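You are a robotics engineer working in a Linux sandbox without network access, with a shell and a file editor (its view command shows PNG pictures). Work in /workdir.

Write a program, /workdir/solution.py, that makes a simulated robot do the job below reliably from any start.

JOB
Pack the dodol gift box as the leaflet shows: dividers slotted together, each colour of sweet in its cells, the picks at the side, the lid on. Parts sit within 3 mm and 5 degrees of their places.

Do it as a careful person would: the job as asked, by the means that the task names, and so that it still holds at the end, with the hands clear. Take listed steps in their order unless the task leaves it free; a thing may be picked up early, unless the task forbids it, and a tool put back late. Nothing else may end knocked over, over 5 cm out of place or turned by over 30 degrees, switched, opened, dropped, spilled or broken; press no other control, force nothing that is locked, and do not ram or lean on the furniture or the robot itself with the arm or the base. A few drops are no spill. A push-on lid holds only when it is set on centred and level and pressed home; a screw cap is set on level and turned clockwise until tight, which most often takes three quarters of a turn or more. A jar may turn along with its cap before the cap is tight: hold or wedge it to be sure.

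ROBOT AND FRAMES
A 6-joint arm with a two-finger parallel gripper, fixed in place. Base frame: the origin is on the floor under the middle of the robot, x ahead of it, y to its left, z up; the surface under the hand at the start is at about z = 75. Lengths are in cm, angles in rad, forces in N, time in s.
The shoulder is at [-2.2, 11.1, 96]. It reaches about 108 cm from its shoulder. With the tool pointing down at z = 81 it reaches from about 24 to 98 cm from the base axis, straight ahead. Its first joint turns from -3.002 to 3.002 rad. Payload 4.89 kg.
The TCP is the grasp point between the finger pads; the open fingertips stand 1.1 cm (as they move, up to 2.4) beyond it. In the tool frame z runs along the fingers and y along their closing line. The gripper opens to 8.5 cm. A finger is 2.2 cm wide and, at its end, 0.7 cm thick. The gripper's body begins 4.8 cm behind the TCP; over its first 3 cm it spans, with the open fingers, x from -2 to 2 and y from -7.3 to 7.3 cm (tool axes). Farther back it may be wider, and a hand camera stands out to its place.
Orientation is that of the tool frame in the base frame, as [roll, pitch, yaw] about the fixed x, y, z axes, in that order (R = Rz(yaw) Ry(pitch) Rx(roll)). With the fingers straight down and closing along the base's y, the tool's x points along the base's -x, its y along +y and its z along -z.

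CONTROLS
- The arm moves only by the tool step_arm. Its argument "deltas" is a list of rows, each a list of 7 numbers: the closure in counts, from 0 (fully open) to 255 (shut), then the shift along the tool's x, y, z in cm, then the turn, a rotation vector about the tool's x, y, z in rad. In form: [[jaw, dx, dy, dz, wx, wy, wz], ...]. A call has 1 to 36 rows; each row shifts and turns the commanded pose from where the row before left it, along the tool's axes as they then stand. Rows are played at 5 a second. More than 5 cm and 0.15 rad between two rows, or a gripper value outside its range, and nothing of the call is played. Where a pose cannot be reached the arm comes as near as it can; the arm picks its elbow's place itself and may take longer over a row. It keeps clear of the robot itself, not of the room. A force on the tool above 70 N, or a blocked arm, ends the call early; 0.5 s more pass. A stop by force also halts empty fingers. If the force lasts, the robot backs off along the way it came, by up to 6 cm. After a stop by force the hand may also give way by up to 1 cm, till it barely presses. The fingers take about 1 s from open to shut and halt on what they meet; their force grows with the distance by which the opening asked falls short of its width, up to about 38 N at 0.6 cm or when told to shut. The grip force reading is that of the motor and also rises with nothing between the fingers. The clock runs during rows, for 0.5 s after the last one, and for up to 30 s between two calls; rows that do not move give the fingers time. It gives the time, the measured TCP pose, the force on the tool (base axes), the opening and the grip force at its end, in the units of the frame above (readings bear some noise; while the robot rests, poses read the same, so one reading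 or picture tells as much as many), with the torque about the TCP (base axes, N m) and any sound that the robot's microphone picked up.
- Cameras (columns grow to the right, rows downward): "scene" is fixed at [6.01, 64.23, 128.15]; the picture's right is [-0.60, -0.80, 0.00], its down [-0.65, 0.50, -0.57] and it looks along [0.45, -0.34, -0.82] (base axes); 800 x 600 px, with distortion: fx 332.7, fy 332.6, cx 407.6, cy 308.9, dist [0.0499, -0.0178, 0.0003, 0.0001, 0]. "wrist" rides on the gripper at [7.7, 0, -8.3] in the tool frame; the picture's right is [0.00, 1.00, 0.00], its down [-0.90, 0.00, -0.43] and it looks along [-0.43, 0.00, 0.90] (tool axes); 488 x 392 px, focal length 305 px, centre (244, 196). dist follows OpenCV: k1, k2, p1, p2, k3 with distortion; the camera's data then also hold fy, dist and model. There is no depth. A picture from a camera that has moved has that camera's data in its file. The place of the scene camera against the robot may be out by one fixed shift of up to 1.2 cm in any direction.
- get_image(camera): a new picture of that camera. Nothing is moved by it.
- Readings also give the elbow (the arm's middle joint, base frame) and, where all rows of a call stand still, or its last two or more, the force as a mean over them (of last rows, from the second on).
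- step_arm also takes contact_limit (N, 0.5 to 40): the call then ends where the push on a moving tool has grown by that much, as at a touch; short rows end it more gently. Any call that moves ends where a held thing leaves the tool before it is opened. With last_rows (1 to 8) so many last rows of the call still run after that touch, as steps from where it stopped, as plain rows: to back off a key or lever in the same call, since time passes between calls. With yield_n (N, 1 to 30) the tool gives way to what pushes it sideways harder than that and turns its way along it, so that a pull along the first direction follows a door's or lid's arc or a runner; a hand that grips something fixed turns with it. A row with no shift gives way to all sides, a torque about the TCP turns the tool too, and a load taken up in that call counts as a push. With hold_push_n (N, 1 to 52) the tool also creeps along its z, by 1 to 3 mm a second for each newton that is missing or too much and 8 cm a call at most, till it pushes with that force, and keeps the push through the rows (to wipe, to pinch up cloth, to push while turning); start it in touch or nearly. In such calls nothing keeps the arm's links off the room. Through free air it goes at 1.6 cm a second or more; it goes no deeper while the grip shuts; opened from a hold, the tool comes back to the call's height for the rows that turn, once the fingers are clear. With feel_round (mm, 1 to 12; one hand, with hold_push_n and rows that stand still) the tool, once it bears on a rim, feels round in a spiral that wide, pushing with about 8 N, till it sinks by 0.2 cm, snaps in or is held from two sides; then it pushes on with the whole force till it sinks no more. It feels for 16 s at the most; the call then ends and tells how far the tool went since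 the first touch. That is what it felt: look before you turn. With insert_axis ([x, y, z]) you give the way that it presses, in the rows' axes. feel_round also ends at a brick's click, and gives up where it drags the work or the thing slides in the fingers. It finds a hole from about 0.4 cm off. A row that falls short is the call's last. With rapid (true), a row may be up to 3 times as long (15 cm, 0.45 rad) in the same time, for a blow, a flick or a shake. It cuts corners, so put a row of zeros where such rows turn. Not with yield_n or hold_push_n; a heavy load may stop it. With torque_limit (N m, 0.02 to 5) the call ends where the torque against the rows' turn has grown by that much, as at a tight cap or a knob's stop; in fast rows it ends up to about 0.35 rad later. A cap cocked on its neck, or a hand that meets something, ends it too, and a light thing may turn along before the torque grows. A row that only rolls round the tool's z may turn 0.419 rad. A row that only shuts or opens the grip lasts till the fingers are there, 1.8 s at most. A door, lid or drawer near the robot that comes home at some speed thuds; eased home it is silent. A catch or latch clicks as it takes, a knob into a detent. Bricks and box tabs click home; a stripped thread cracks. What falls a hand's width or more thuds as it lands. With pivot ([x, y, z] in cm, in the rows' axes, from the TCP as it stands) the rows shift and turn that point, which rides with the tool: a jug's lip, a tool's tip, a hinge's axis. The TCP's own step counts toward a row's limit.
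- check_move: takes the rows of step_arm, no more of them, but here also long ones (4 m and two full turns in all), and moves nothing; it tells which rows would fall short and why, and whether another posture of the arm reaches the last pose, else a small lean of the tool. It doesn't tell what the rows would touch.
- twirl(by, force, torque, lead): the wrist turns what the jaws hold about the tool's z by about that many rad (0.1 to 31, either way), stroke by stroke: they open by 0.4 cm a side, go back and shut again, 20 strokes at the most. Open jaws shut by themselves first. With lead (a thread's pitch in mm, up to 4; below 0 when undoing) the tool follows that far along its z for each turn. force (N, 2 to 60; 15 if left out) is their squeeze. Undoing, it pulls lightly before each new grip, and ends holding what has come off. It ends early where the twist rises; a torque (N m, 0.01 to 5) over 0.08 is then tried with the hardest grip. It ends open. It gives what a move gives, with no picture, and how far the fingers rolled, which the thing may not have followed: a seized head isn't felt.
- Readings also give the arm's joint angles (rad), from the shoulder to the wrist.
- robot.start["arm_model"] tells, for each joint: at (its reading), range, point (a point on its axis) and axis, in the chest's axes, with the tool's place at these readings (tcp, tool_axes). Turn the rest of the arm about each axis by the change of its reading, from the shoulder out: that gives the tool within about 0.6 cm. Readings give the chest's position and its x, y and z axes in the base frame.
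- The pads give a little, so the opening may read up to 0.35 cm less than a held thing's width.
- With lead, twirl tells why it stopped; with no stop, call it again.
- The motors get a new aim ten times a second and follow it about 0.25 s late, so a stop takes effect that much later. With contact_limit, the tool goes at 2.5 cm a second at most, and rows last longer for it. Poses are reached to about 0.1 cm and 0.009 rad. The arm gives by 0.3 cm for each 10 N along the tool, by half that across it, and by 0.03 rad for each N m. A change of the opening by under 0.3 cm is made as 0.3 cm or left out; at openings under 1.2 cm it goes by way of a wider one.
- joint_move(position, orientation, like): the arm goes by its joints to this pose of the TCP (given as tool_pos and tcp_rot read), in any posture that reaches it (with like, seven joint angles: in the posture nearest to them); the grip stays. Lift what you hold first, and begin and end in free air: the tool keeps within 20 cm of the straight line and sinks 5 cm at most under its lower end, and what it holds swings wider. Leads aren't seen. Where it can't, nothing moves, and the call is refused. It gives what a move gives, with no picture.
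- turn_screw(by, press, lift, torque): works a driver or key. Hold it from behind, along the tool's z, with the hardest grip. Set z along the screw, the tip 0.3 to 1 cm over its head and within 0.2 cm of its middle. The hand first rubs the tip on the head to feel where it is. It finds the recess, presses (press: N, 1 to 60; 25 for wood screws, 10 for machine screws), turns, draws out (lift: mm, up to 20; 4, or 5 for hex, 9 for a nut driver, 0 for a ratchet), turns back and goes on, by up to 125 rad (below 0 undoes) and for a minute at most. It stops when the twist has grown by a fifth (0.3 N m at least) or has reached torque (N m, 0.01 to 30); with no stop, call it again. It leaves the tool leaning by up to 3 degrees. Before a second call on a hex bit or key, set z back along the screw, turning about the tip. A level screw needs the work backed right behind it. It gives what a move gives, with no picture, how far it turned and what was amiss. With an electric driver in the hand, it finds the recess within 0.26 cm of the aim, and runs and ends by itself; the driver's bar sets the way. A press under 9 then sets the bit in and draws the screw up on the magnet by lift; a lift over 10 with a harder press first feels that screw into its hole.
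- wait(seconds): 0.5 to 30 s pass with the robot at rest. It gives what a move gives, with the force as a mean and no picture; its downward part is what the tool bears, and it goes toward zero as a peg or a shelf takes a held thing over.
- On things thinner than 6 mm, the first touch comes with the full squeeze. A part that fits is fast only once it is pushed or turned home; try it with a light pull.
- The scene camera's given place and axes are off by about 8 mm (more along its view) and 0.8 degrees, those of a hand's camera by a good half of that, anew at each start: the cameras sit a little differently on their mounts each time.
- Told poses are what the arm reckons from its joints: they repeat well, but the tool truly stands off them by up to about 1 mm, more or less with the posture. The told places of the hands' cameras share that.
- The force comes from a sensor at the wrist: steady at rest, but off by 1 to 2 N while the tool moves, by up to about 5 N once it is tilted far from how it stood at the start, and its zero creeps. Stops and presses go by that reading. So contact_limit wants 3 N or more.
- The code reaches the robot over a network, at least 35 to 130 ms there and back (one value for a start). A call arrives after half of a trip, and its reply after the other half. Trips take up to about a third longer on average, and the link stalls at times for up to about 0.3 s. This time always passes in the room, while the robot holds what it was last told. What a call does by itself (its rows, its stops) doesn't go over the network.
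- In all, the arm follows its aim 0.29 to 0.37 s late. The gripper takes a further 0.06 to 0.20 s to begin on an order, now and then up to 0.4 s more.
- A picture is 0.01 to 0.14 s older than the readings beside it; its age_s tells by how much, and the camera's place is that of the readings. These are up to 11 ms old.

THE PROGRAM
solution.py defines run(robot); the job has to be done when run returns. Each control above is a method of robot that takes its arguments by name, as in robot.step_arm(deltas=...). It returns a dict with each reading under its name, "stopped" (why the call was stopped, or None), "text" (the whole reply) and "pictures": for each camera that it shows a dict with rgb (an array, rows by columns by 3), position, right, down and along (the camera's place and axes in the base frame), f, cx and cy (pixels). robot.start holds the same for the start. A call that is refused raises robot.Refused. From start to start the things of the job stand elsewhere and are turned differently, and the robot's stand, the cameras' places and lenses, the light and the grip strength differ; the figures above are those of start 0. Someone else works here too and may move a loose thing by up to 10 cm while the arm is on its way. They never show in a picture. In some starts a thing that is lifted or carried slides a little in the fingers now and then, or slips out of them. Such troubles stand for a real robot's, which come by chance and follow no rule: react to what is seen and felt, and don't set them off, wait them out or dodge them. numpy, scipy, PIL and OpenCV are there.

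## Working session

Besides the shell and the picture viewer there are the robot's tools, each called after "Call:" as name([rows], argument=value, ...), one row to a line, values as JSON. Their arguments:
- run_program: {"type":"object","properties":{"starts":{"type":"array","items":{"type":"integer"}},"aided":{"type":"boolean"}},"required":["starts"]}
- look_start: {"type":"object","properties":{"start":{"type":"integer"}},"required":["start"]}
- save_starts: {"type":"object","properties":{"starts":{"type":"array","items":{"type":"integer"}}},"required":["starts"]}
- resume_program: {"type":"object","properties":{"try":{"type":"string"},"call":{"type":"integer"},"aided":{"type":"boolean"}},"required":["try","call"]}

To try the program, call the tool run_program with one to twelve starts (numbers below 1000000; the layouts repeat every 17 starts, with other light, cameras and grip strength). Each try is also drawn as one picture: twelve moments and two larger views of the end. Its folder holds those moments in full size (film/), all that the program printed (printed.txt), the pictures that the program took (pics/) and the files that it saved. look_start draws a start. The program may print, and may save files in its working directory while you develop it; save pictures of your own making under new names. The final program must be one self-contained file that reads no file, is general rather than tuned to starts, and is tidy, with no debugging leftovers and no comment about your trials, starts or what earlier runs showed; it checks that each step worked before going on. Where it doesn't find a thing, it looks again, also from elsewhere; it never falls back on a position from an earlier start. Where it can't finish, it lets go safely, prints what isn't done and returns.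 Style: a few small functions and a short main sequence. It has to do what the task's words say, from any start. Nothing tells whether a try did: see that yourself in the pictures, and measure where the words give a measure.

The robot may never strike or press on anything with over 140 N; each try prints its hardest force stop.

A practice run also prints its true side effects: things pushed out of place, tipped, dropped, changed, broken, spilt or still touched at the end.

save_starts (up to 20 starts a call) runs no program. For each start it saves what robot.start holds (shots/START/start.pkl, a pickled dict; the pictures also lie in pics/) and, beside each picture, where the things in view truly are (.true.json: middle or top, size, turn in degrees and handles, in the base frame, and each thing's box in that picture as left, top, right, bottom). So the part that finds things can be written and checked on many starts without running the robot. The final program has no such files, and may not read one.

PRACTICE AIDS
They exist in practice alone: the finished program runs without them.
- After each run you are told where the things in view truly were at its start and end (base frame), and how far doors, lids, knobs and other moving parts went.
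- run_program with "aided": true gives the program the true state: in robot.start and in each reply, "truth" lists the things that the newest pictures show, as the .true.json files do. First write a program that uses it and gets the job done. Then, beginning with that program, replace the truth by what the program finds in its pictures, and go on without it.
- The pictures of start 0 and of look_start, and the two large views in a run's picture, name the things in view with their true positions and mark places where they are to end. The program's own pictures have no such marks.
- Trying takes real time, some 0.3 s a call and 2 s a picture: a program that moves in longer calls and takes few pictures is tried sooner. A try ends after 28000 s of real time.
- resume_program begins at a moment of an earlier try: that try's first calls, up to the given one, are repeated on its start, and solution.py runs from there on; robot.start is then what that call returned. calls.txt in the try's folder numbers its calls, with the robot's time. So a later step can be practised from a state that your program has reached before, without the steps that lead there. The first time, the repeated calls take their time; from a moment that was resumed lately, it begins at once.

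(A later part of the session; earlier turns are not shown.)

```bash
cd /workdir && cat layouts.txt && ls && ls dev src runs | head -120
```

```text
== 0 [40.59, 42.01, 99.45] [3.14, 0.0, -3.14] [  6.01  64.23 128.15] [ 0.453  -0.3442 -0.8224] 332.7 [ 0.0499 -0.0178  0.0003  0.0001  0.    ] (600, 800, 3) 305.1 (392, 488, 3) [-0.0, 0.0, 96.01]
    red gift box           [61.3, 11.0, 77.0] [19.9, 17.4, 4.0] -87.0 0 
    slotted card divider   [46.5, 43.7, 76.8] [16.7, 0.3, 2.0] -90.0 0 
    slotted card divider   [50.5, 43.7, 76.8] [16.7, 0.3, 2.0] -90.0 0 
    slotted card divider   [54.5, 43.7, 76.8] [16.7, 0.3, 2.0] -90.0 180 
    slotted card divider   [58.5, 43.7, 76.8] [16.7, 0.3, 2.0] -90.0 180 
    brown soursop sweet    [73.6, 52.1, 77.3] [3.8, 3.8, 3.0] -19.0 0 
    brown soursop sweet    [64.0, 52.2, 77.3] [3.8, 3.8, 3.0] 51.0 0 
    brown soursop sweet    [51.7, -9.7, 77.3] [3.8, 3.8, 3.0] -90.0 0 
    green pandan sweet     [72.0, 39.4, 77.3] [3.8, 3.8, 3.0] 148.0 0 
    green pandan sweet     [66.1, 45.5, 77.3] [3.8, 3.8, 3.0] -10.0 0 
    green pandan sweet     [39.5, -18.3, 76.5] [3.8, 3.8, 3.0] 147.0 0 
    purple yam sweet       [70.2, 26.3, 76.5] [3.8, 3.8, 3.0] -41.0 0 
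    purple yam sweet       [64.0, 35.2, 77.3] [3.8, 3.8, 3.0] 145.0 0 
    purple yam sweet       [46.5, -28.3, 77.3] [3.8, 3.8, 3.0] 148.0 0 
    bamboo pick packet     [37.3, -1.8, 75.8] [13.0, 1.6, 1.6] -132.0 0 
    window lid             [66.7, -15.0, 77.9] [20.7, 18.2, 4.3] -90.0 0 
== 1 [26.03, 57.22, 106.14] [-3.142, 0.0, -3.142] [ 40.48  64.   144.05] [ 0.2174 -0.4458 -0.8683] 370.1 [ 0.0499 -0.0178  0.0003  0.0001  0.    ] (600, 800, 3) 305.1 (392, 488, 3) [-0.01, 0.01, 96.02]
    red gift box           [60.8, 13.2, 77.0] [19.9, 17.4, 4.0] -173.0 0 
    slotted card divider   [47.5, 44.2, 76.8] [16.7, 0.3, 2.0] -91.0 0 
    slotted card divider   [51.5, 44.1, 76.8] [16.7, 0.3, 2.0] -91.0 0 
    slotted card divider   [55.5, 44.0, 76.8] [16.7, 0.3, 2.0] -91.0 180 
    slotted card divider   [59.5, 43.9, 76.8] [16.7, 0.3, 2.0] -91.0 180 
    brown soursop sweet    [74.3, 54.4, 77.3] [3.8, 3.8, 3.0] 58.0 0 
    brown soursop sweet    [67.0, 58.6, 76.9] [3.8, 3.8, 3.0] -64.0 17 
    brown soursop sweet    [53.1, -5.5, 77.3] [3.8, 3.8, 3.0] -112.0 0 
    green pandan sweet     [71.5, 41.7, 77.3] [3.8, 3.8, 3.0] -29.0 0 
    green pandan sweet     [64.3, 48.2, 77.3] [3.8, 3.8, 3.0] 123.0 0 
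    green pandan sweet     [43.7, -17.1, 77.3] [3.8, 3.8, 3.0] -172.0 0 
    purple yam sweet       [73.5, 33.3, 77.3] [3.8, 3.8, 3.0] -130.0 0 
    purple yam sweet       [64.7, 35.3, 77.3] [3.8, 3.8, 3.0] 144.0 0 
    purple yam sweet       [46.8, -28.8, 77.1] [3.8, 3.8, 3.0] -113.0 28 
    bamboo pick packet     [42.9, -4.9, 76.2] [13.0, 1.6, 1.6] 97.0 9 
    window lid             [64.4, -17.7, 77.9] [20.7, 18.2, 4.3] -101.0 0 
== 2 [52.39, 19.92, 108.42] [3.142, 0.0, 3.141] [  6.6   49.06 128.74] [ 0.7135 -0.418  -0.5623] 416.4 [ 0.0499 -0.0178  0.0003  0.0001  0.    ] (600, 800, 3) 305.1 (392, 488, 3) [-0.01, 0.0, 95.99]
    red gift box           [68.0, 15.9, 77.0] [19.9, 17.4, 4.0] 4.0 0 
    slotted card divider   [61.5, 43.7, 76.8] [16.7, 0.3, 2.0] -90.0 0 
    slotted card divider   [65.5, 43.7, 76.8] [16.7, 0.3, 2.0] -90.0 0 
    slotted card divider   [69.5, 43.7, 76.8] [16.7, 0.3, 2.0] -90.0 180 
    slotted card divider   [73.5, 43.7, 76.8] [16.7, 0.3, 2.0] -90.0 180 
    brown soursop sweet    [86.0, 52.2, 77.3] [3.8, 3.8, 3.0] -90.0 0 
    brown soursop sweet    [79.0, 52.2, 77.3] [3.8, 3.8, 3.0] 51.0 0 
    brown soursop sweet    [66.0, -7.7, 77.3] [3.8, 3.8, 3.0] -168.0 0 
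    green pandan sweet     [87.8, 41.5, 77.3] [3.8, 3.8, 3.0] -2.0 0 
    green pandan sweet     [79.0, 43.7, 77.3] [3.8, 3.8, 3.0] 98.0 0 
    green pandan sweet     [54.0, -12.2, 76.5] [3.8, 3.8, 3.0] -41.0 0 
    purple yam sweet       [86.0, 35.2, 77.3] [3.8, 3.8, 3.0] 4.0 0 
    purple yam sweet       [77.0, 29.0, 76.9] [3.8, 3.8, 3.0] 113.0 19 
    purple yam sweet       [67.0, -25.8, 77.3] [3.8, 3.8, 3.0] 93.0 0 
    bamboo pick packet     [45.4, -10.4, 75.8] [13.0, 1.6, 1.6] 67.0 0 
    window lid             [80.0, -16.2, 77.9] [20.7, 18.2, 4.3] -90.0 0 
== 3 [52.03, 33.18, 109.24] [3.142, 0.002, -3.142] [  6.12  63.41 128.87] [ 0.4974 -0.7075 -0.5021] 344.0 [ 0.0499 -0.0178  0.0003  0.0001  0.    ] (600, 800, 3) 305.1 (392, 488, 3) [0.0, -0.0, 96.0]
    red gift box           [75.8, 5.9, 77.0] [19.9, 17.4, 4.0] 180.0 0 
    slotted card divider   [56.5, 38.7, 76.8] [16.7, 0.3, 2.0] -90.0 0 
    slotted card divider   [60.5, 38.7, 76.8] [16.7, 0.3, 2.0] -90.0 0 
    slotted card divider   [64.5, 38.7, 76.8] [16.7, 0.3, 2.0] -90.0 180 
    slotted card divider   [68.5, 38.7, 76.8] [16.7, 0.3, 2.0] -90.0 180 
    brown soursop sweet    [82.5, 51.4, 77.3] [3.8, 3.8, 3.0] -91.0 0 
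    brown soursop sweet    [74.0, 47.2, 77.3] [3.8, 3.8, 3.0] 51.0 0 
    brown soursop sweet    [60.8, -12.3, 77.3] [3.8, 3.8, 3.0] -169.0 0 
    green pandan sweet     [84.7, 40.5, 77.3] [3.8, 3.8, 3.0] -132.0 0 
    green pandan sweet     [77.6, 39.3, 77.3] [3.8, 3.8, 3.0] -169.0 0 
    green pandan sweet     [54.1, -18.0, 77.3] [3.8, 3.8, 3.0] -107.0 0 
    purple yam sweet       [82.9, 19.9, 76.5] [3.8, 3.8, 3.0] 57.0 0 
    purple yam sweet       [78.6, 30.2, 77.3] [3.8, 3.8, 3.0] 93.0 0 
    purple yam sweet       [54.7, -31.3, 77.3] [3.8, 3.8, 3.0] -67.0 0 
    bamboo pick packet     [51.0, -7.7, 76.2] [13.0, 1.6, 1.6] -67.0 7 
    window lid             [74.6, -21.1, 77.9] [20.7, 18.2, 4.3] -91.0 0 
== 4 [59.72, 2.03, 102.74] [3.142, 0.0, -3.14] [ 41.13  49.3  128.19] [ 0.5026 -0.3119 -0.8063] 339.9 [ 0.0499 -0.0178  0.0003  0.0001  0.    ] (600, 800, 3) 305.1 (392, 488, 3) [0.01, 0.01, 95.98]
    red gift box           [72.7, 26.4, 77.0] [19.9, 17.4, 4.0] 27.0 0 
    slotted card divider   [56.5, 58.7, 76.8] [16.7, 0.3, 2.0] -90.0 0 
    slotted card divider   [60.5, 58.7, 76.8] [16.7, 0.3, 2.0] -90.0 0 
    slotted card divider   [64.5, 58.7, 76.8] [16.7, 0.3, 2.0] -90.0 180 
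    slotted card divider   [68.5, 58.7, 76.8] [16.7, 0.3, 2.0] -90.0 180 
    brown soursop sweet    [82.1, 66.1, 77.3] [3.8, 3.8, 3.0] 89.0 0 
    brown soursop sweet    [73.8, 71.7, 77.3] [3.8, 3.8, 3.0] 97.0 0 
    brown soursop sweet    [59.6, 8.8, 77.3] [3.8, 3.8, 3.0] -102.0 0 
    green pandan sweet     [82.4, 57.2, 77.3] [3.8, 3.8, 3.0] -87.0 0 
    green pandan sweet     [74.0, 58.7, 77.3] [3.8, 3.8, 3.0] 98.0 0 
    green pandan sweet     [60.4, -2.6, 77.3] [3.8, 3.8, 3.0] -118.0 0 
    purple yam sweet       [84.0, 46.4, 77.3] [3.8, 3.8, 3.0] -111.0 0 
    purple yam sweet       [73.5, 42.8, 76.5] [3.8, 3.8, 3.0] 9.0 0 
    purple yam sweet       [53.4, -15.7, 77.1] [3.8, 3.8, 3.0] -114.0 28 
    bamboo pick packet     [51.3, -2.4, 76.3] [13.0, 1.6, 1.6] 121.0 8 
    window lid             [78.5, -10.1, 77.8] [20.7, 18.2, 4.3] 159.0 3 
== 5 [57.42, 26.87, 101.93] [-3.142, 0.0, -3.141] [ 23.21  63.89 128.47] [ 0.5406 -0.4933 -0.6814] 414.1 [ 0.0499 -0.0178  0.0003  0.0001  0.    ] (600, 800, 3) 305.1 (392, 488, 3) [0.01, -0.0, 96.0]
    red gift box           [53.3, 20.2, 77.0] [19.9, 17.4, 4.0] 117.0 0 
    slotted card divider   [47.0, 52.4, 76.8] [16.7, 0.3, 2.0] -91.0 0 
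    slotted card divider   [51.0, 52.4, 76.8] [16.7, 0.3, 2.0] -91.0 0 
    slotted card divider   [55.0, 52.3, 76.8] [16.7, 0.3, 2.0] -91.0 180 
    slotted card divider   [59.0, 52.3, 76.8] [16.7, 0.3, 2.0] -91.0 180 
    brown soursop sweet    [71.6, 60.6, 77.3] [3.8, 3.8, 3.0] -91.0 0 
    brown soursop sweet    [64.6, 60.7, 77.3] [3.8, 3.8, 3.0] 50.0 0 
    brown soursop sweet    [52.7, -0.7, 77.3] [3.8, 3.8, 3.0] -163.0 0 
    green pandan sweet     [72.4, 54.3, 77.3] [3.8, 3.8, 3.0] -144.0 0 
    green pandan sweet     [64.8, 50.8, 77.3] [3.8, 3.8, 3.0] 86.0 0 
    green pandan sweet     [51.3, -11.6, 77.3] [3.8, 3.8, 3.0] -122.0 0 
    purple yam sweet       [70.0, 23.0, 76.5] [3.8, 3.8, 3.0] -25.0 0 
    purple yam sweet       [64.2, 37.8, 77.0] [3.8, 3.8, 3.0] 106.0 22 
    purple yam sweet       [38.0, -16.6, 76.5] [3.8, 3.8, 3.0] -121.0 0 
    bamboo pick packet     [40.9, -3.8, 76.3] [13.0, 1.6, 1.6] 126.0 6 
    window lid             [65.3, -11.9, 77.9] [20.7, 18.2, 4.3] -91.0 0 
== 6 [12.12, 41.66, 100.14] [-3.141, 0.0, -3.142] [ 39.74  64.24 143.9 ] [-0.1158 -0.3356 -0.9349] 311.3 [ 0.0499 -0.0178  0.0003  0.0001  0.    ] (600, 800, 3) 305.1 (392, 488, 3) [-0.0, -0.01, 96.01]
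    red gift box           [74.3, 27.0, 77.0] [19.9, 17.4, 4.0] -103.0 0 
    slotted card divider   [56.5, 58.7, 76.8] [16.7, 0.3, 2.0] -90.0 0 
    slotted card divider   [60.5, 58.7, 76.8] [16.7, 0.3, 2.0] -90.0 0 
    slotted card divider   [64.5, 58.7, 76.8] [16.7, 0.3, 2.0] -90.0 180 
    slotted card divider   [68.5, 58.7, 76.8] [16.7, 0.3, 2.0] -90.0 180 
    brown soursop sweet    [79.6, 69.8, 77.3] [3.8, 3.8, 3.0] 76.0 0 
    brown soursop sweet    [72.1, 69.9, 77.3] [3.8, 3.8, 3.0] 83.0 0 
    brown soursop sweet    [59.0, 11.4, 77.3] [3.8, 3.8, 3.0] -156.0 0 
    green pandan sweet     [80.8, 61.1, 77.3] [3.8, 3.8, 3.0] 78.0 0 
    green pandan sweet     [71.8, 63.1, 77.3] [3.8, 3.8, 3.0] 90.0 0 
    green pandan sweet     [54.9, 3.6, 77.3] [3.8, 3.8, 3.0] 73.0 0 
    purple yam sweet       [77.1, 43.1, 76.5] [3.8, 3.8, 3.0] 149.0 0 
    purple yam sweet       [74.0, 50.2, 77.3] [3.8, 3.8, 3.0] 145.0 0 
    purple yam sweet       [59.9, -15.5, 77.0] [3.8, 3.8, 3.0] 103.0 25 
    bamboo pick packet     [40.7, 5.0, 75.8] [13.0, 1.6, 1.6] -174.0 0 
    window lid             [75.0, -1.2, 77.9] [20.7, 18.2, 4.3] -90.0 0 
== 7 [33.88, 45.82, 108.62] [3.141, 0.0, -3.142] [  6.84  64.15 129.04] [ 0.8198 -0.38   -0.4283] 380.2 [ 0.0499 -0.0178  0.0003  0.0001  0.    ] (600, 800, 3) 305.1 (392, 488, 3) [0.0, -0.0, 96.02]
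    red gift box           [70.4, 28.9, 77.0] [19.9, 17.4, 4.0] -85.0 0 
    slotted card divider   [56.5, 58.7, 76.8] [16.7, 0.3, 2.0] -90.0 0 
    slotted card divider   [60.5, 58.7, 76.8] [16.7, 0.3, 2.0] -90.0 0 
    slotted card divider   [64.5, 58.7, 76.8] [16.7, 0.3, 2.0] -90.0 180 
    slotted card divider   [68.5, 58.7, 76.8] [16.7, 0.3, 2.0] -90.0 180 
    brown soursop sweet    [83.2, 65.7, 77.3] [3.8, 3.8, 3.0] 60.0 0 
    brown soursop sweet    [76.2, 69.5, 77.3] [3.8, 3.8, 3.0] 166.0 0 
    brown soursop sweet    [59.5, 11.4, 77.3] [3.8, 3.8, 3.0] 145.0 0 
    green pandan sweet     [84.3, 57.7, 77.3] [3.8, 3.8, 3.0] -168.0 0 
    green pandan sweet     [74.0, 58.7, 77.3] [3.8, 3.8, 3.0] 98.0 0 
    green pandan sweet     [59.1, -6.9, 77.3] [3.8, 3.8, 3.0] -17.0 0 
    purple yam sweet       [78.7, 47.2, 77.3] [3.8, 3.8, 3.0] -145.0 0 
    purple yam sweet       [72.4, 44.0, 77.0] [3.8, 3.8, 3.0] -74.0 20 
    purple yam sweet       [61.0, -14.3, 77.3] [3.8, 3.8, 3.0] -21.0 0 
    bamboo pick packet     [47.5, 4.8, 75.8] [13.0, 1.6, 1.6] -126.0 0 
    window lid             [76.3, 0.9, 77.9] [20.7, 18.2, 4.3] -94.0 0 
== 8 [56.91, 23.82, 104.77] [-3.138, 0.003, -3.137] [ 23.39  49.18 128.43] [ 0.6152 -0.3679 -0.6973] 368.6 [ 0.0499 -0.0178  0.0003  0.0001  0.    ] (600, 800, 3) 305.1 (392, 488, 3) [-0.01, -0.01, 96.0]
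    red gift box           [67.4, 19.1, 77.0] [19.9, 17.4, 4.0] 158.0 0 
    slotted card divider   [51.5, 48.7, 76.8] [16.7, 0.3, 2.0] -90.0 0 
    slotted card divider   [55.5, 48.7, 76.8] [16.7, 0.3, 2.0] -90.0 0 
    slotted card divider   [59.5, 48.7, 76.8] [16.7, 0.3, 2.0] -90.0 180 
    slotted card divider   [63.5, 48.7, 76.8] [16.7, 0.3, 2.0] -90.0 180 
    brown soursop sweet    [79.2, 62.9, 77.1] [3.8, 3.8, 3.0] 125.0 28 
    brown soursop sweet    [69.1, 63.0, 77.1] [3.8, 3.8, 3.0] 13.0 26 
    brown soursop sweet    [56.1, -1.5, 77.3] [3.8, 3.8, 3.0] 17.0 0 
    green pandan sweet     [71.0, 55.1, 77.3] [3.8, 3.8, 3.0] 52.0 0 
    green pandan sweet     [69.0, 48.7, 77.3] [3.8, 3.8, 3.0] 98.0 0 
    green pandan sweet     [55.7, -15.1, 77.3] [3.8, 3.8, 3.0] -6.0 0 
    purple yam sweet       [77.6, 39.8, 77.3] [3.8, 3.8, 3.0] 144.0 0 
    purple yam sweet       [69.0, 40.2, 77.3] [3.8, 3.8, 3.0] 145.0 0 
    purple yam sweet       [48.5, -24.4, 77.0] [3.8, 3.8, 3.0] 122.0 25 
    bamboo pick packet     [43.2, -4.2, 76.3] [13.0, 1.6, 1.6] 171.0 4 
    window lid             [74.3, -16.6, 77.8] [20.7, 18.2, 4.3] 94.0 3 
== 9 [62.03, -11.8, 104.0] [-3.141, 0.0, -3.141] [ 41.05  49.08 128.24] [ 0.4698 -0.4074 -0.7831] 303.6 [ 0.0499 -0.0178  0.0003  0.0001  0.    ] (600, 800, 3) 305.1 (392, 488, 3) [0.01, 0.02, 95.99]
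    red gift box           [63.8, 13.7, 77.0] [19.9, 17.4, 4.0] -93.0 0 
    slotted card divider   [46.5, 43.7, 76.8] [16.7, 0.3, 2.0] -90.0 0 
    slotted card divider   [50.5, 43.7, 76.8] [16.7, 0.3, 2.0] -90.0 0 
    slotted card divider   [54.5, 43.7, 76.8] [16.7, 0.3, 2.0] -90.0 180 
    slotted card divider   [58.5, 43.7, 76.8] [16.7, 0.3, 2.0] -90.0 180 
    brown soursop sweet    [72.8, 53.3, 77.3] [3.8, 3.8, 3.0] -22.0 0 
    brown soursop sweet    [62.4, 51.2, 77.3] [3.8, 3.8, 3.0] 162.0 0 
    brown soursop sweet    [51.4, -2.0, 77.1] [3.8, 3.8, 3.0] 157.0 26 
    green pandan sweet     [71.0, 43.7, 77.3] [3.8, 3.8, 3.0] -43.0 0 
    green pandan sweet     [64.0, 43.7, 77.3] [3.8, 3.8, 3.0] 98.0 0 
    green pandan sweet     [51.0, -16.2, 77.3] [3.8, 3.8, 3.0] -121.0 0 
    purple yam sweet       [67.9, 34.7, 77.3] [3.8, 3.8, 3.0] 104.0 0 
    purple yam sweet       [61.9, 27.9, 76.5] [3.8, 3.8, 3.0] 11.0 0 
    purple yam sweet       [45.0, -31.0, 76.9] [3.8, 3.8, 3.0] 168.0 18 
    bamboo pick packet     [42.6, -2.9, 76.4] [13.0, 1.6, 1.6] 117.0 9 
    window lid             [65.0, -16.2, 77.9] [20.7, 18.2, 4.3] -90.0 0 
== 10 [34.36, 37.81, 109.97] [-3.142, 0.0, 3.141] [ 40.5   48.86 128.13] [ 0.222  -0.5078 -0.8324] 368.6 [ 0.0499 -0.0178  0.0003  0.0001  0.    ] (600, 800, 3) 305.1 (392, 488, 3) [-0.01, -0.01, 95.99]
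    red gift box           [66.9, 11.8, 77.0] [19.9, 17.4, 4.0] 13.0 0 
    slotted card divider   [51.1, 38.1, 76.8] [16.7, 0.3, 2.0] -87.0 0 
    slotted card divider   [55.1, 38.3, 76.8] [16.7, 0.3, 2.0] -87.0 0 
    slotted card divider   [59.1, 38.4, 76.8] [16.7, 0.3, 2.0] -87.0 180 
    slotted card divider   [63.1, 38.6, 76.8] [16.7, 0.3, 2.0] -87.0 180 
    brown soursop sweet    [76.7, 49.1, 77.3] [3.8, 3.8, 3.0] 105.0 0 
    brown soursop sweet    [67.1, 46.8, 77.3] [3.8, 3.8, 3.0] -1.0 0 
    brown soursop sweet    [57.4, -13.4, 77.3] [3.8, 3.8, 3.0] -170.0 0 
    green pandan sweet     [78.3, 41.3, 77.3] [3.8, 3.8, 3.0] -82.0 0 
    green pandan sweet     [69.0, 37.6, 77.3] [3.8, 3.8, 3.0] -157.0 0 
    green pandan sweet     [41.3, -13.1, 76.5] [3.8, 3.8, 3.0] -60.0 0 
    purple yam sweet       [77.2, 26.9, 77.3] [3.8, 3.8, 3.0] 60.0 0 
    purple yam sweet       [69.0, 30.4, 77.3] [3.8, 3.8, 3.0] 148.0 0 
    purple yam sweet       [43.7, -25.0, 76.5] [3.8, 3.8, 3.0] -50.0 0 
    bamboo pick packet     [56.3, -32.5, 76.6] [13.0, 1.6, 1.6] -79.0 0 
    window lid             [71.0, -22.4, 77.9] [20.7, 18.2, 4.3] -92.0 0 
== 11 [45.68, -12.71, 101.33] [3.14, 0.0, 3.14] [ 41.07  49.21 128.18] [ 0.4744 -0.3519 -0.8069] 310.1 [ 0.0499 -0.0178  0.0003  0.0001  0.    ] (600, 800, 3) 305.1 (392, 488, 3) [-0.0, 0.01, 95.99]
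    red gift box           [59.0, 12.2, 77.0] [19.9, 17.4, 4.0] 77.0 0 
    slotted card divider   [46.5, 43.7, 76.8] [16.7, 0.3, 2.0] -90.0 0 
    slotted card divider   [50.5, 43.7, 76.8] [16.7, 0.3, 2.0] -90.0 0 
    slotted card divider   [54.5, 43.7, 76.8] [16.7, 0.3, 2.0] -90.0 180 
    slotted card divider   [58.5, 43.7, 76.8] [16.7, 0.3, 2.0] -90.0 180 
    brown soursop sweet    [66.7, 51.2, 77.3] [3.8, 3.8, 3.0] -34.0 0 
    brown soursop sweet    [64.0, 58.2, 77.0] [3.8, 3.8, 3.0] -93.0 22 
    brown soursop sweet    [51.0, -7.7, 77.3] [3.8, 3.8, 3.0] -168.0 0 
    green pandan sweet     [73.8, 41.6, 77.3] [3.8, 3.8, 3.0] -155.0 0 
    green pandan sweet     [64.0, 43.7, 77.3] [3.8, 3.8, 3.0] 98.0 0 
    green pandan sweet     [38.5, -15.1, 76.5] [3.8, 3.8, 3.0] -91.0 0 
    purple yam sweet       [73.9, 32.4, 77.3] [3.8, 3.8, 3.0] -49.0 0 
    purple yam sweet       [64.7, 28.4, 76.8] [3.8, 3.8, 3.0] -123.0 15 
    purple yam sweet       [47.8, -30.6, 77.0] [3.8, 3.8, 3.0] -24.0 22 
    bamboo pick packet     [38.0, -1.9, 75.8] [13.0, 1.6, 1.6] 38.0 0 
    window lid             [65.0, -16.2, 77.9] [20.7, 18.2, 4.3] -90.0 0 
== 12 [12.96, 42.83, 109.86] [-3.141, 0.0, -3.14] [ 22.37  63.65 128.24] [ 0.1649 -0.6016 -0.7816] 360.6 [ 0.0499 -0.0178  0.0003  0.0001  0.    ] (600, 800, 3) 305.1 (392, 488, 3) [0.0, 0.01, 95.99]
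    red gift box           [60.8, 22.0, 77.0] [19.9, 17.4, 4.0] -11.0 0 
    slotted card divider   [51.7, 57.1, 76.8] [16.7, 0.3, 2.0] -96.0 0 
    slotted card divider   [55.7, 56.7, 76.8] [16.7, 0.3, 2.0] -96.0 0 
    slotted card divider   [59.6, 56.2, 76.8] [16.7, 0.3, 2.0] -96.0 180 
    slotted card divider   [63.6, 55.8, 76.8] [16.7, 0.3, 2.0] -96.0 180 
    brown soursop sweet    [77.0, 62.9, 77.3] [3.8, 3.8, 3.0] -96.0 0 
    brown soursop sweet    [70.0, 63.7, 77.3] [3.8, 3.8, 3.0] 45.0 0 
    brown soursop sweet    [52.2, 7.2, 76.9] [3.8, 3.8, 3.0] 135.0 19 
    green pandan sweet     [78.3, 51.5, 77.3] [3.8, 3.8, 3.0] 67.0 0 
    green pandan sweet     [70.7, 56.9, 77.3] [3.8, 3.8, 3.0] -95.0 0 
    green pandan sweet     [51.0, -7.6, 77.3] [3.8, 3.8, 3.0] -116.0 0 
    purple yam sweet       [76.2, 43.1, 77.3] [3.8, 3.8, 3.0] -153.0 0 
    purple yam sweet       [66.7, 37.8, 76.5] [3.8, 3.8, 3.0] -109.0 0 
    purple yam sweet       [48.4, -18.4, 77.3] [3.8, 3.8, 3.0] -31.0 0 
    bamboo pick packet     [40.7, -9.9, 76.3] [13.0, 1.6, 1.6] -145.0 5 
    window lid             [65.0, -6.5, 77.9] [20.7, 18.2, 4.3] -85.0 0 
== 13 [55.89, -4.25, 109.83] [-3.142, 0.0, 3.141] [ 23.01  48.87 144.34] [ 0.4496 -0.5027 -0.7383] 383.6 [ 0.0499 -0.0178  0.0003  0.0001  0.    ] (600, 800, 3) 305.1 (392, 488, 3) [-0.0, 0.0, 96.01]
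    red gift box           [59.5, 15.7, 77.0] [19.9, 17.4, 4.0] -6.0 0 
    slotted card divider   [47.7, 43.6, 76.8] [16.7, 0.3, 2.0] -90.0 0 
    slotted card divider   [51.7, 43.6, 76.8] [16.7, 0.3, 2.0] -90.0 0 
    slotted card divider   [55.7, 43.6, 76.8] [16.7, 0.3, 2.0] -90.0 180 
    slotted card divider   [59.7, 43.6, 76.8] [16.7, 0.3, 2.0] -90.0 180 
    brown soursop sweet    [75.2, 51.7, 77.3] [3.8, 3.8, 3.0] 0.0 0 
    brown soursop sweet    [65.2, 52.1, 77.3] [3.8, 3.8, 3.0] 51.0 0 
    brown soursop sweet    [51.8, -4.0, 77.3] [3.8, 3.8, 3.0] -165.0 0 
    green pandan sweet     [73.5, 40.5, 77.3] [3.8, 3.8, 3.0] -103.0 0 
    green pandan sweet     [64.1, 42.0, 77.3] [3.8, 3.8, 3.0] 152.0 0 
    green pandan sweet     [53.6, -16.7, 77.3] [3.8, 3.8, 3.0] 9.0 0 
    purple yam sweet       [73.8, 33.3, 77.3] [3.8, 3.8, 3.0] 98.0 0 
    purple yam sweet       [65.2, 31.3, 77.3] [3.8, 3.8, 3.0] -60.0 0 
    purple yam sweet       [51.2, -25.2, 77.3] [3.8, 3.8, 3.0] 130.0 0 
    bamboo pick packet     [44.2, -4.6, 76.5] [13.0, 1.6, 1.6] 113.0 13 
    window lid             [66.2, -11.9, 77.9] [20.7, 18.2, 4.3] -87.0 0 
== 14 [55.64, 32.34, 101.75] [-3.141, 0.0, 3.14] [ 22.59  49.38 143.92] [ 0.2599 -0.2746 -0.9258] 335.4 [ 0.0499 -0.0178  0.0003  0.0001  0.    ] (600, 800, 3) 305.1 (392, 488, 3) [0.01, 0.01, 95.99]
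    red gift box           [59.4, 17.9, 77.0] [19.9, 17.4, 4.0] -167.0 0 
    slotted card divider   [46.5, 52.8, 76.8] [16.7, 0.3, 2.0] -90.0 0 
    slotted card divider   [50.5, 52.8, 76.8] [16.7, 0.3, 2.0] -90.0 0 
    slotted card divider   [54.5, 52.8, 76.8] [16.7, 0.3, 2.0] -90.0 180 
    slotted card divider   [58.5, 52.8, 76.8] [16.7, 0.3, 2.0] -90.0 180 
    brown soursop sweet    [71.1, 61.2, 77.3] [3.8, 3.8, 3.0] -90.0 0 
    brown soursop sweet    [64.8, 67.0, 77.0] [3.8, 3.8, 3.0] 174.0 25 
    brown soursop sweet    [50.9, 1.8, 77.3] [3.8, 3.8, 3.0] 80.0 0 
    green pandan sweet     [71.9, 53.6, 77.3] [3.8, 3.8, 3.0] -5.0 0 
    green pandan sweet     [64.1, 58.0, 77.3] [3.8, 3.8, 3.0] -7.0 0 
    green pandan sweet     [40.2, 4.8, 76.5] [3.8, 3.8, 3.0] -145.0 0 
    purple yam sweet       [71.9, 41.0, 77.3] [3.8, 3.8, 3.0] 123.0 0 
    purple yam sweet       [65.6, 39.3, 77.3] [3.8, 3.8, 3.0] 14.0 0 
    purple yam sweet       [37.0, -13.5, 76.5] [3.8, 3.8, 3.0] 29.0 0 
    bamboo pick packet     [46.7, -9.1, 76.6] [13.0, 1.6, 1.6] -92.0 0 
    window lid             [65.8, -9.8, 77.9] [20.7, 18.2, 4.3] -92.0 0 
== 15 [55.89, -4.09, 106.18] [3.141, 0.0, 3.141] [ 40.38  48.93 144.07] [ 0.1695 -0.4792 -0.8612] 343.8 [ 0.0499 -0.0178  0.0003  0.0001  0.    ] (600, 800, 3) 305.1 (392, 488, 3) [0.02, -0.01, 95.99]
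== 16 [40.14, 42.43, 105.13] [-3.141, 0.0, -3.141] [ 41.19  63.97 144.4 ] [ 0.5311 -0.4601 -0.7115] 359.2 [ 0.0499 -0.0178  0.0003  0.0001  0.    ] (600, 800, 3) 305.1 (392, 488, 3) [-0.0, 0.01, 95.98]
    red gift box           [74.6, 12.3, 77.0] [19.9, 17.4, 4.0] 10.0 0 
    slotted card divider   [61.2, 42.9, 76.8] [16.7, 0.3, 2.0] -89.0 0 
    slotted card divider   [65.2, 43.0, 76.8] [16.7, 0.3, 2.0] -89.0 0 
    slotted card divider   [69.2, 43.1, 76.8] [16.7, 0.3, 2.0] -89.0 180 
    slotted card divider   [73.2, 43.1, 76.8] [16.7, 0.3, 2.0] -89.0 180 
    brown soursop sweet    [85.5, 51.9, 77.3] [3.8, 3.8, 3.0] -89.0 0 
    brown soursop sweet    [77.9, 58.0, 76.9] [3.8, 3.8, 3.0] -153.0 19 
    brown soursop sweet    [66.9, -5.8, 77.3] [3.8, 3.8, 3.0] 82.0 0 
    green pandan sweet     [88.7, 45.4, 77.3] [3.8, 3.8, 3.0] 160.0 0 
    green pandan sweet     [81.9, 42.3, 77.3] [3.8, 3.8, 3.0] 171.0 0 
    green pandan sweet     [52.9, -11.6, 76.5] [3.8, 3.8, 3.0] -93.0 0 
    purple yam sweet       [84.9, 28.3, 76.9] [3.8, 3.8, 3.0] 173.0 16 
    purple yam sweet       [78.8, 34.7, 77.3] [3.8, 3.8, 3.0] 146.0 0 
    purple yam sweet       [67.5, -27.5, 77.3] [3.8, 3.8, 3.0] -73.0 0 
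    bamboo pick packet     [58.9, -29.1, 75.8] [13.0, 1.6, 1.6] 95.0 0 
    window lid             [81.3, -15.5, 77.9] [20.7, 18.2, 4.3] 1.0 0 
dev
layouts.txt
log.txt
m0.png
m12.png
m6.png
mk.sh
pics
runs
shots
solution.py
src
start0
v.png
v2.png
v3.png
dev:
base.py
boxfit.py
cal.pkl
cal0.npy
cal1.py
db.py
fit0.py
geo.py
lg.py
lib.py
m1.py
m2.py
mont.py
o1.txt
o2.txt
rect.py
t.py
t1.py
t10.py
t11.py
t12.py
t13.py
t2.py
t3.py
t4.py
t5.py
t6.py
t7.py
t8.py
t9.py
wrap.py
x1.py
x2.py
x3.py
x4.py
x5.py
x6.py
x7.py

runs:
002_start4
003_start0
004_start0
005_start0
006_start0
007_start0
008_start1
008_start4
008_start5
008_start8
009_start19
009_start20
009_start23
009_start24
009_start26
009_start27
009_start28
009_start29
009_start30
009_start31
009_start32
009_start33
010_start32
010_start49
011_start0
012_start1
012_start2
012_start3
012_start4
012_start5
012_start6
012_start7
012_start8

src:
a_geo.py
b_vision.py
c_things.py
d_arm.py
e_plan.py
f_job.py
```

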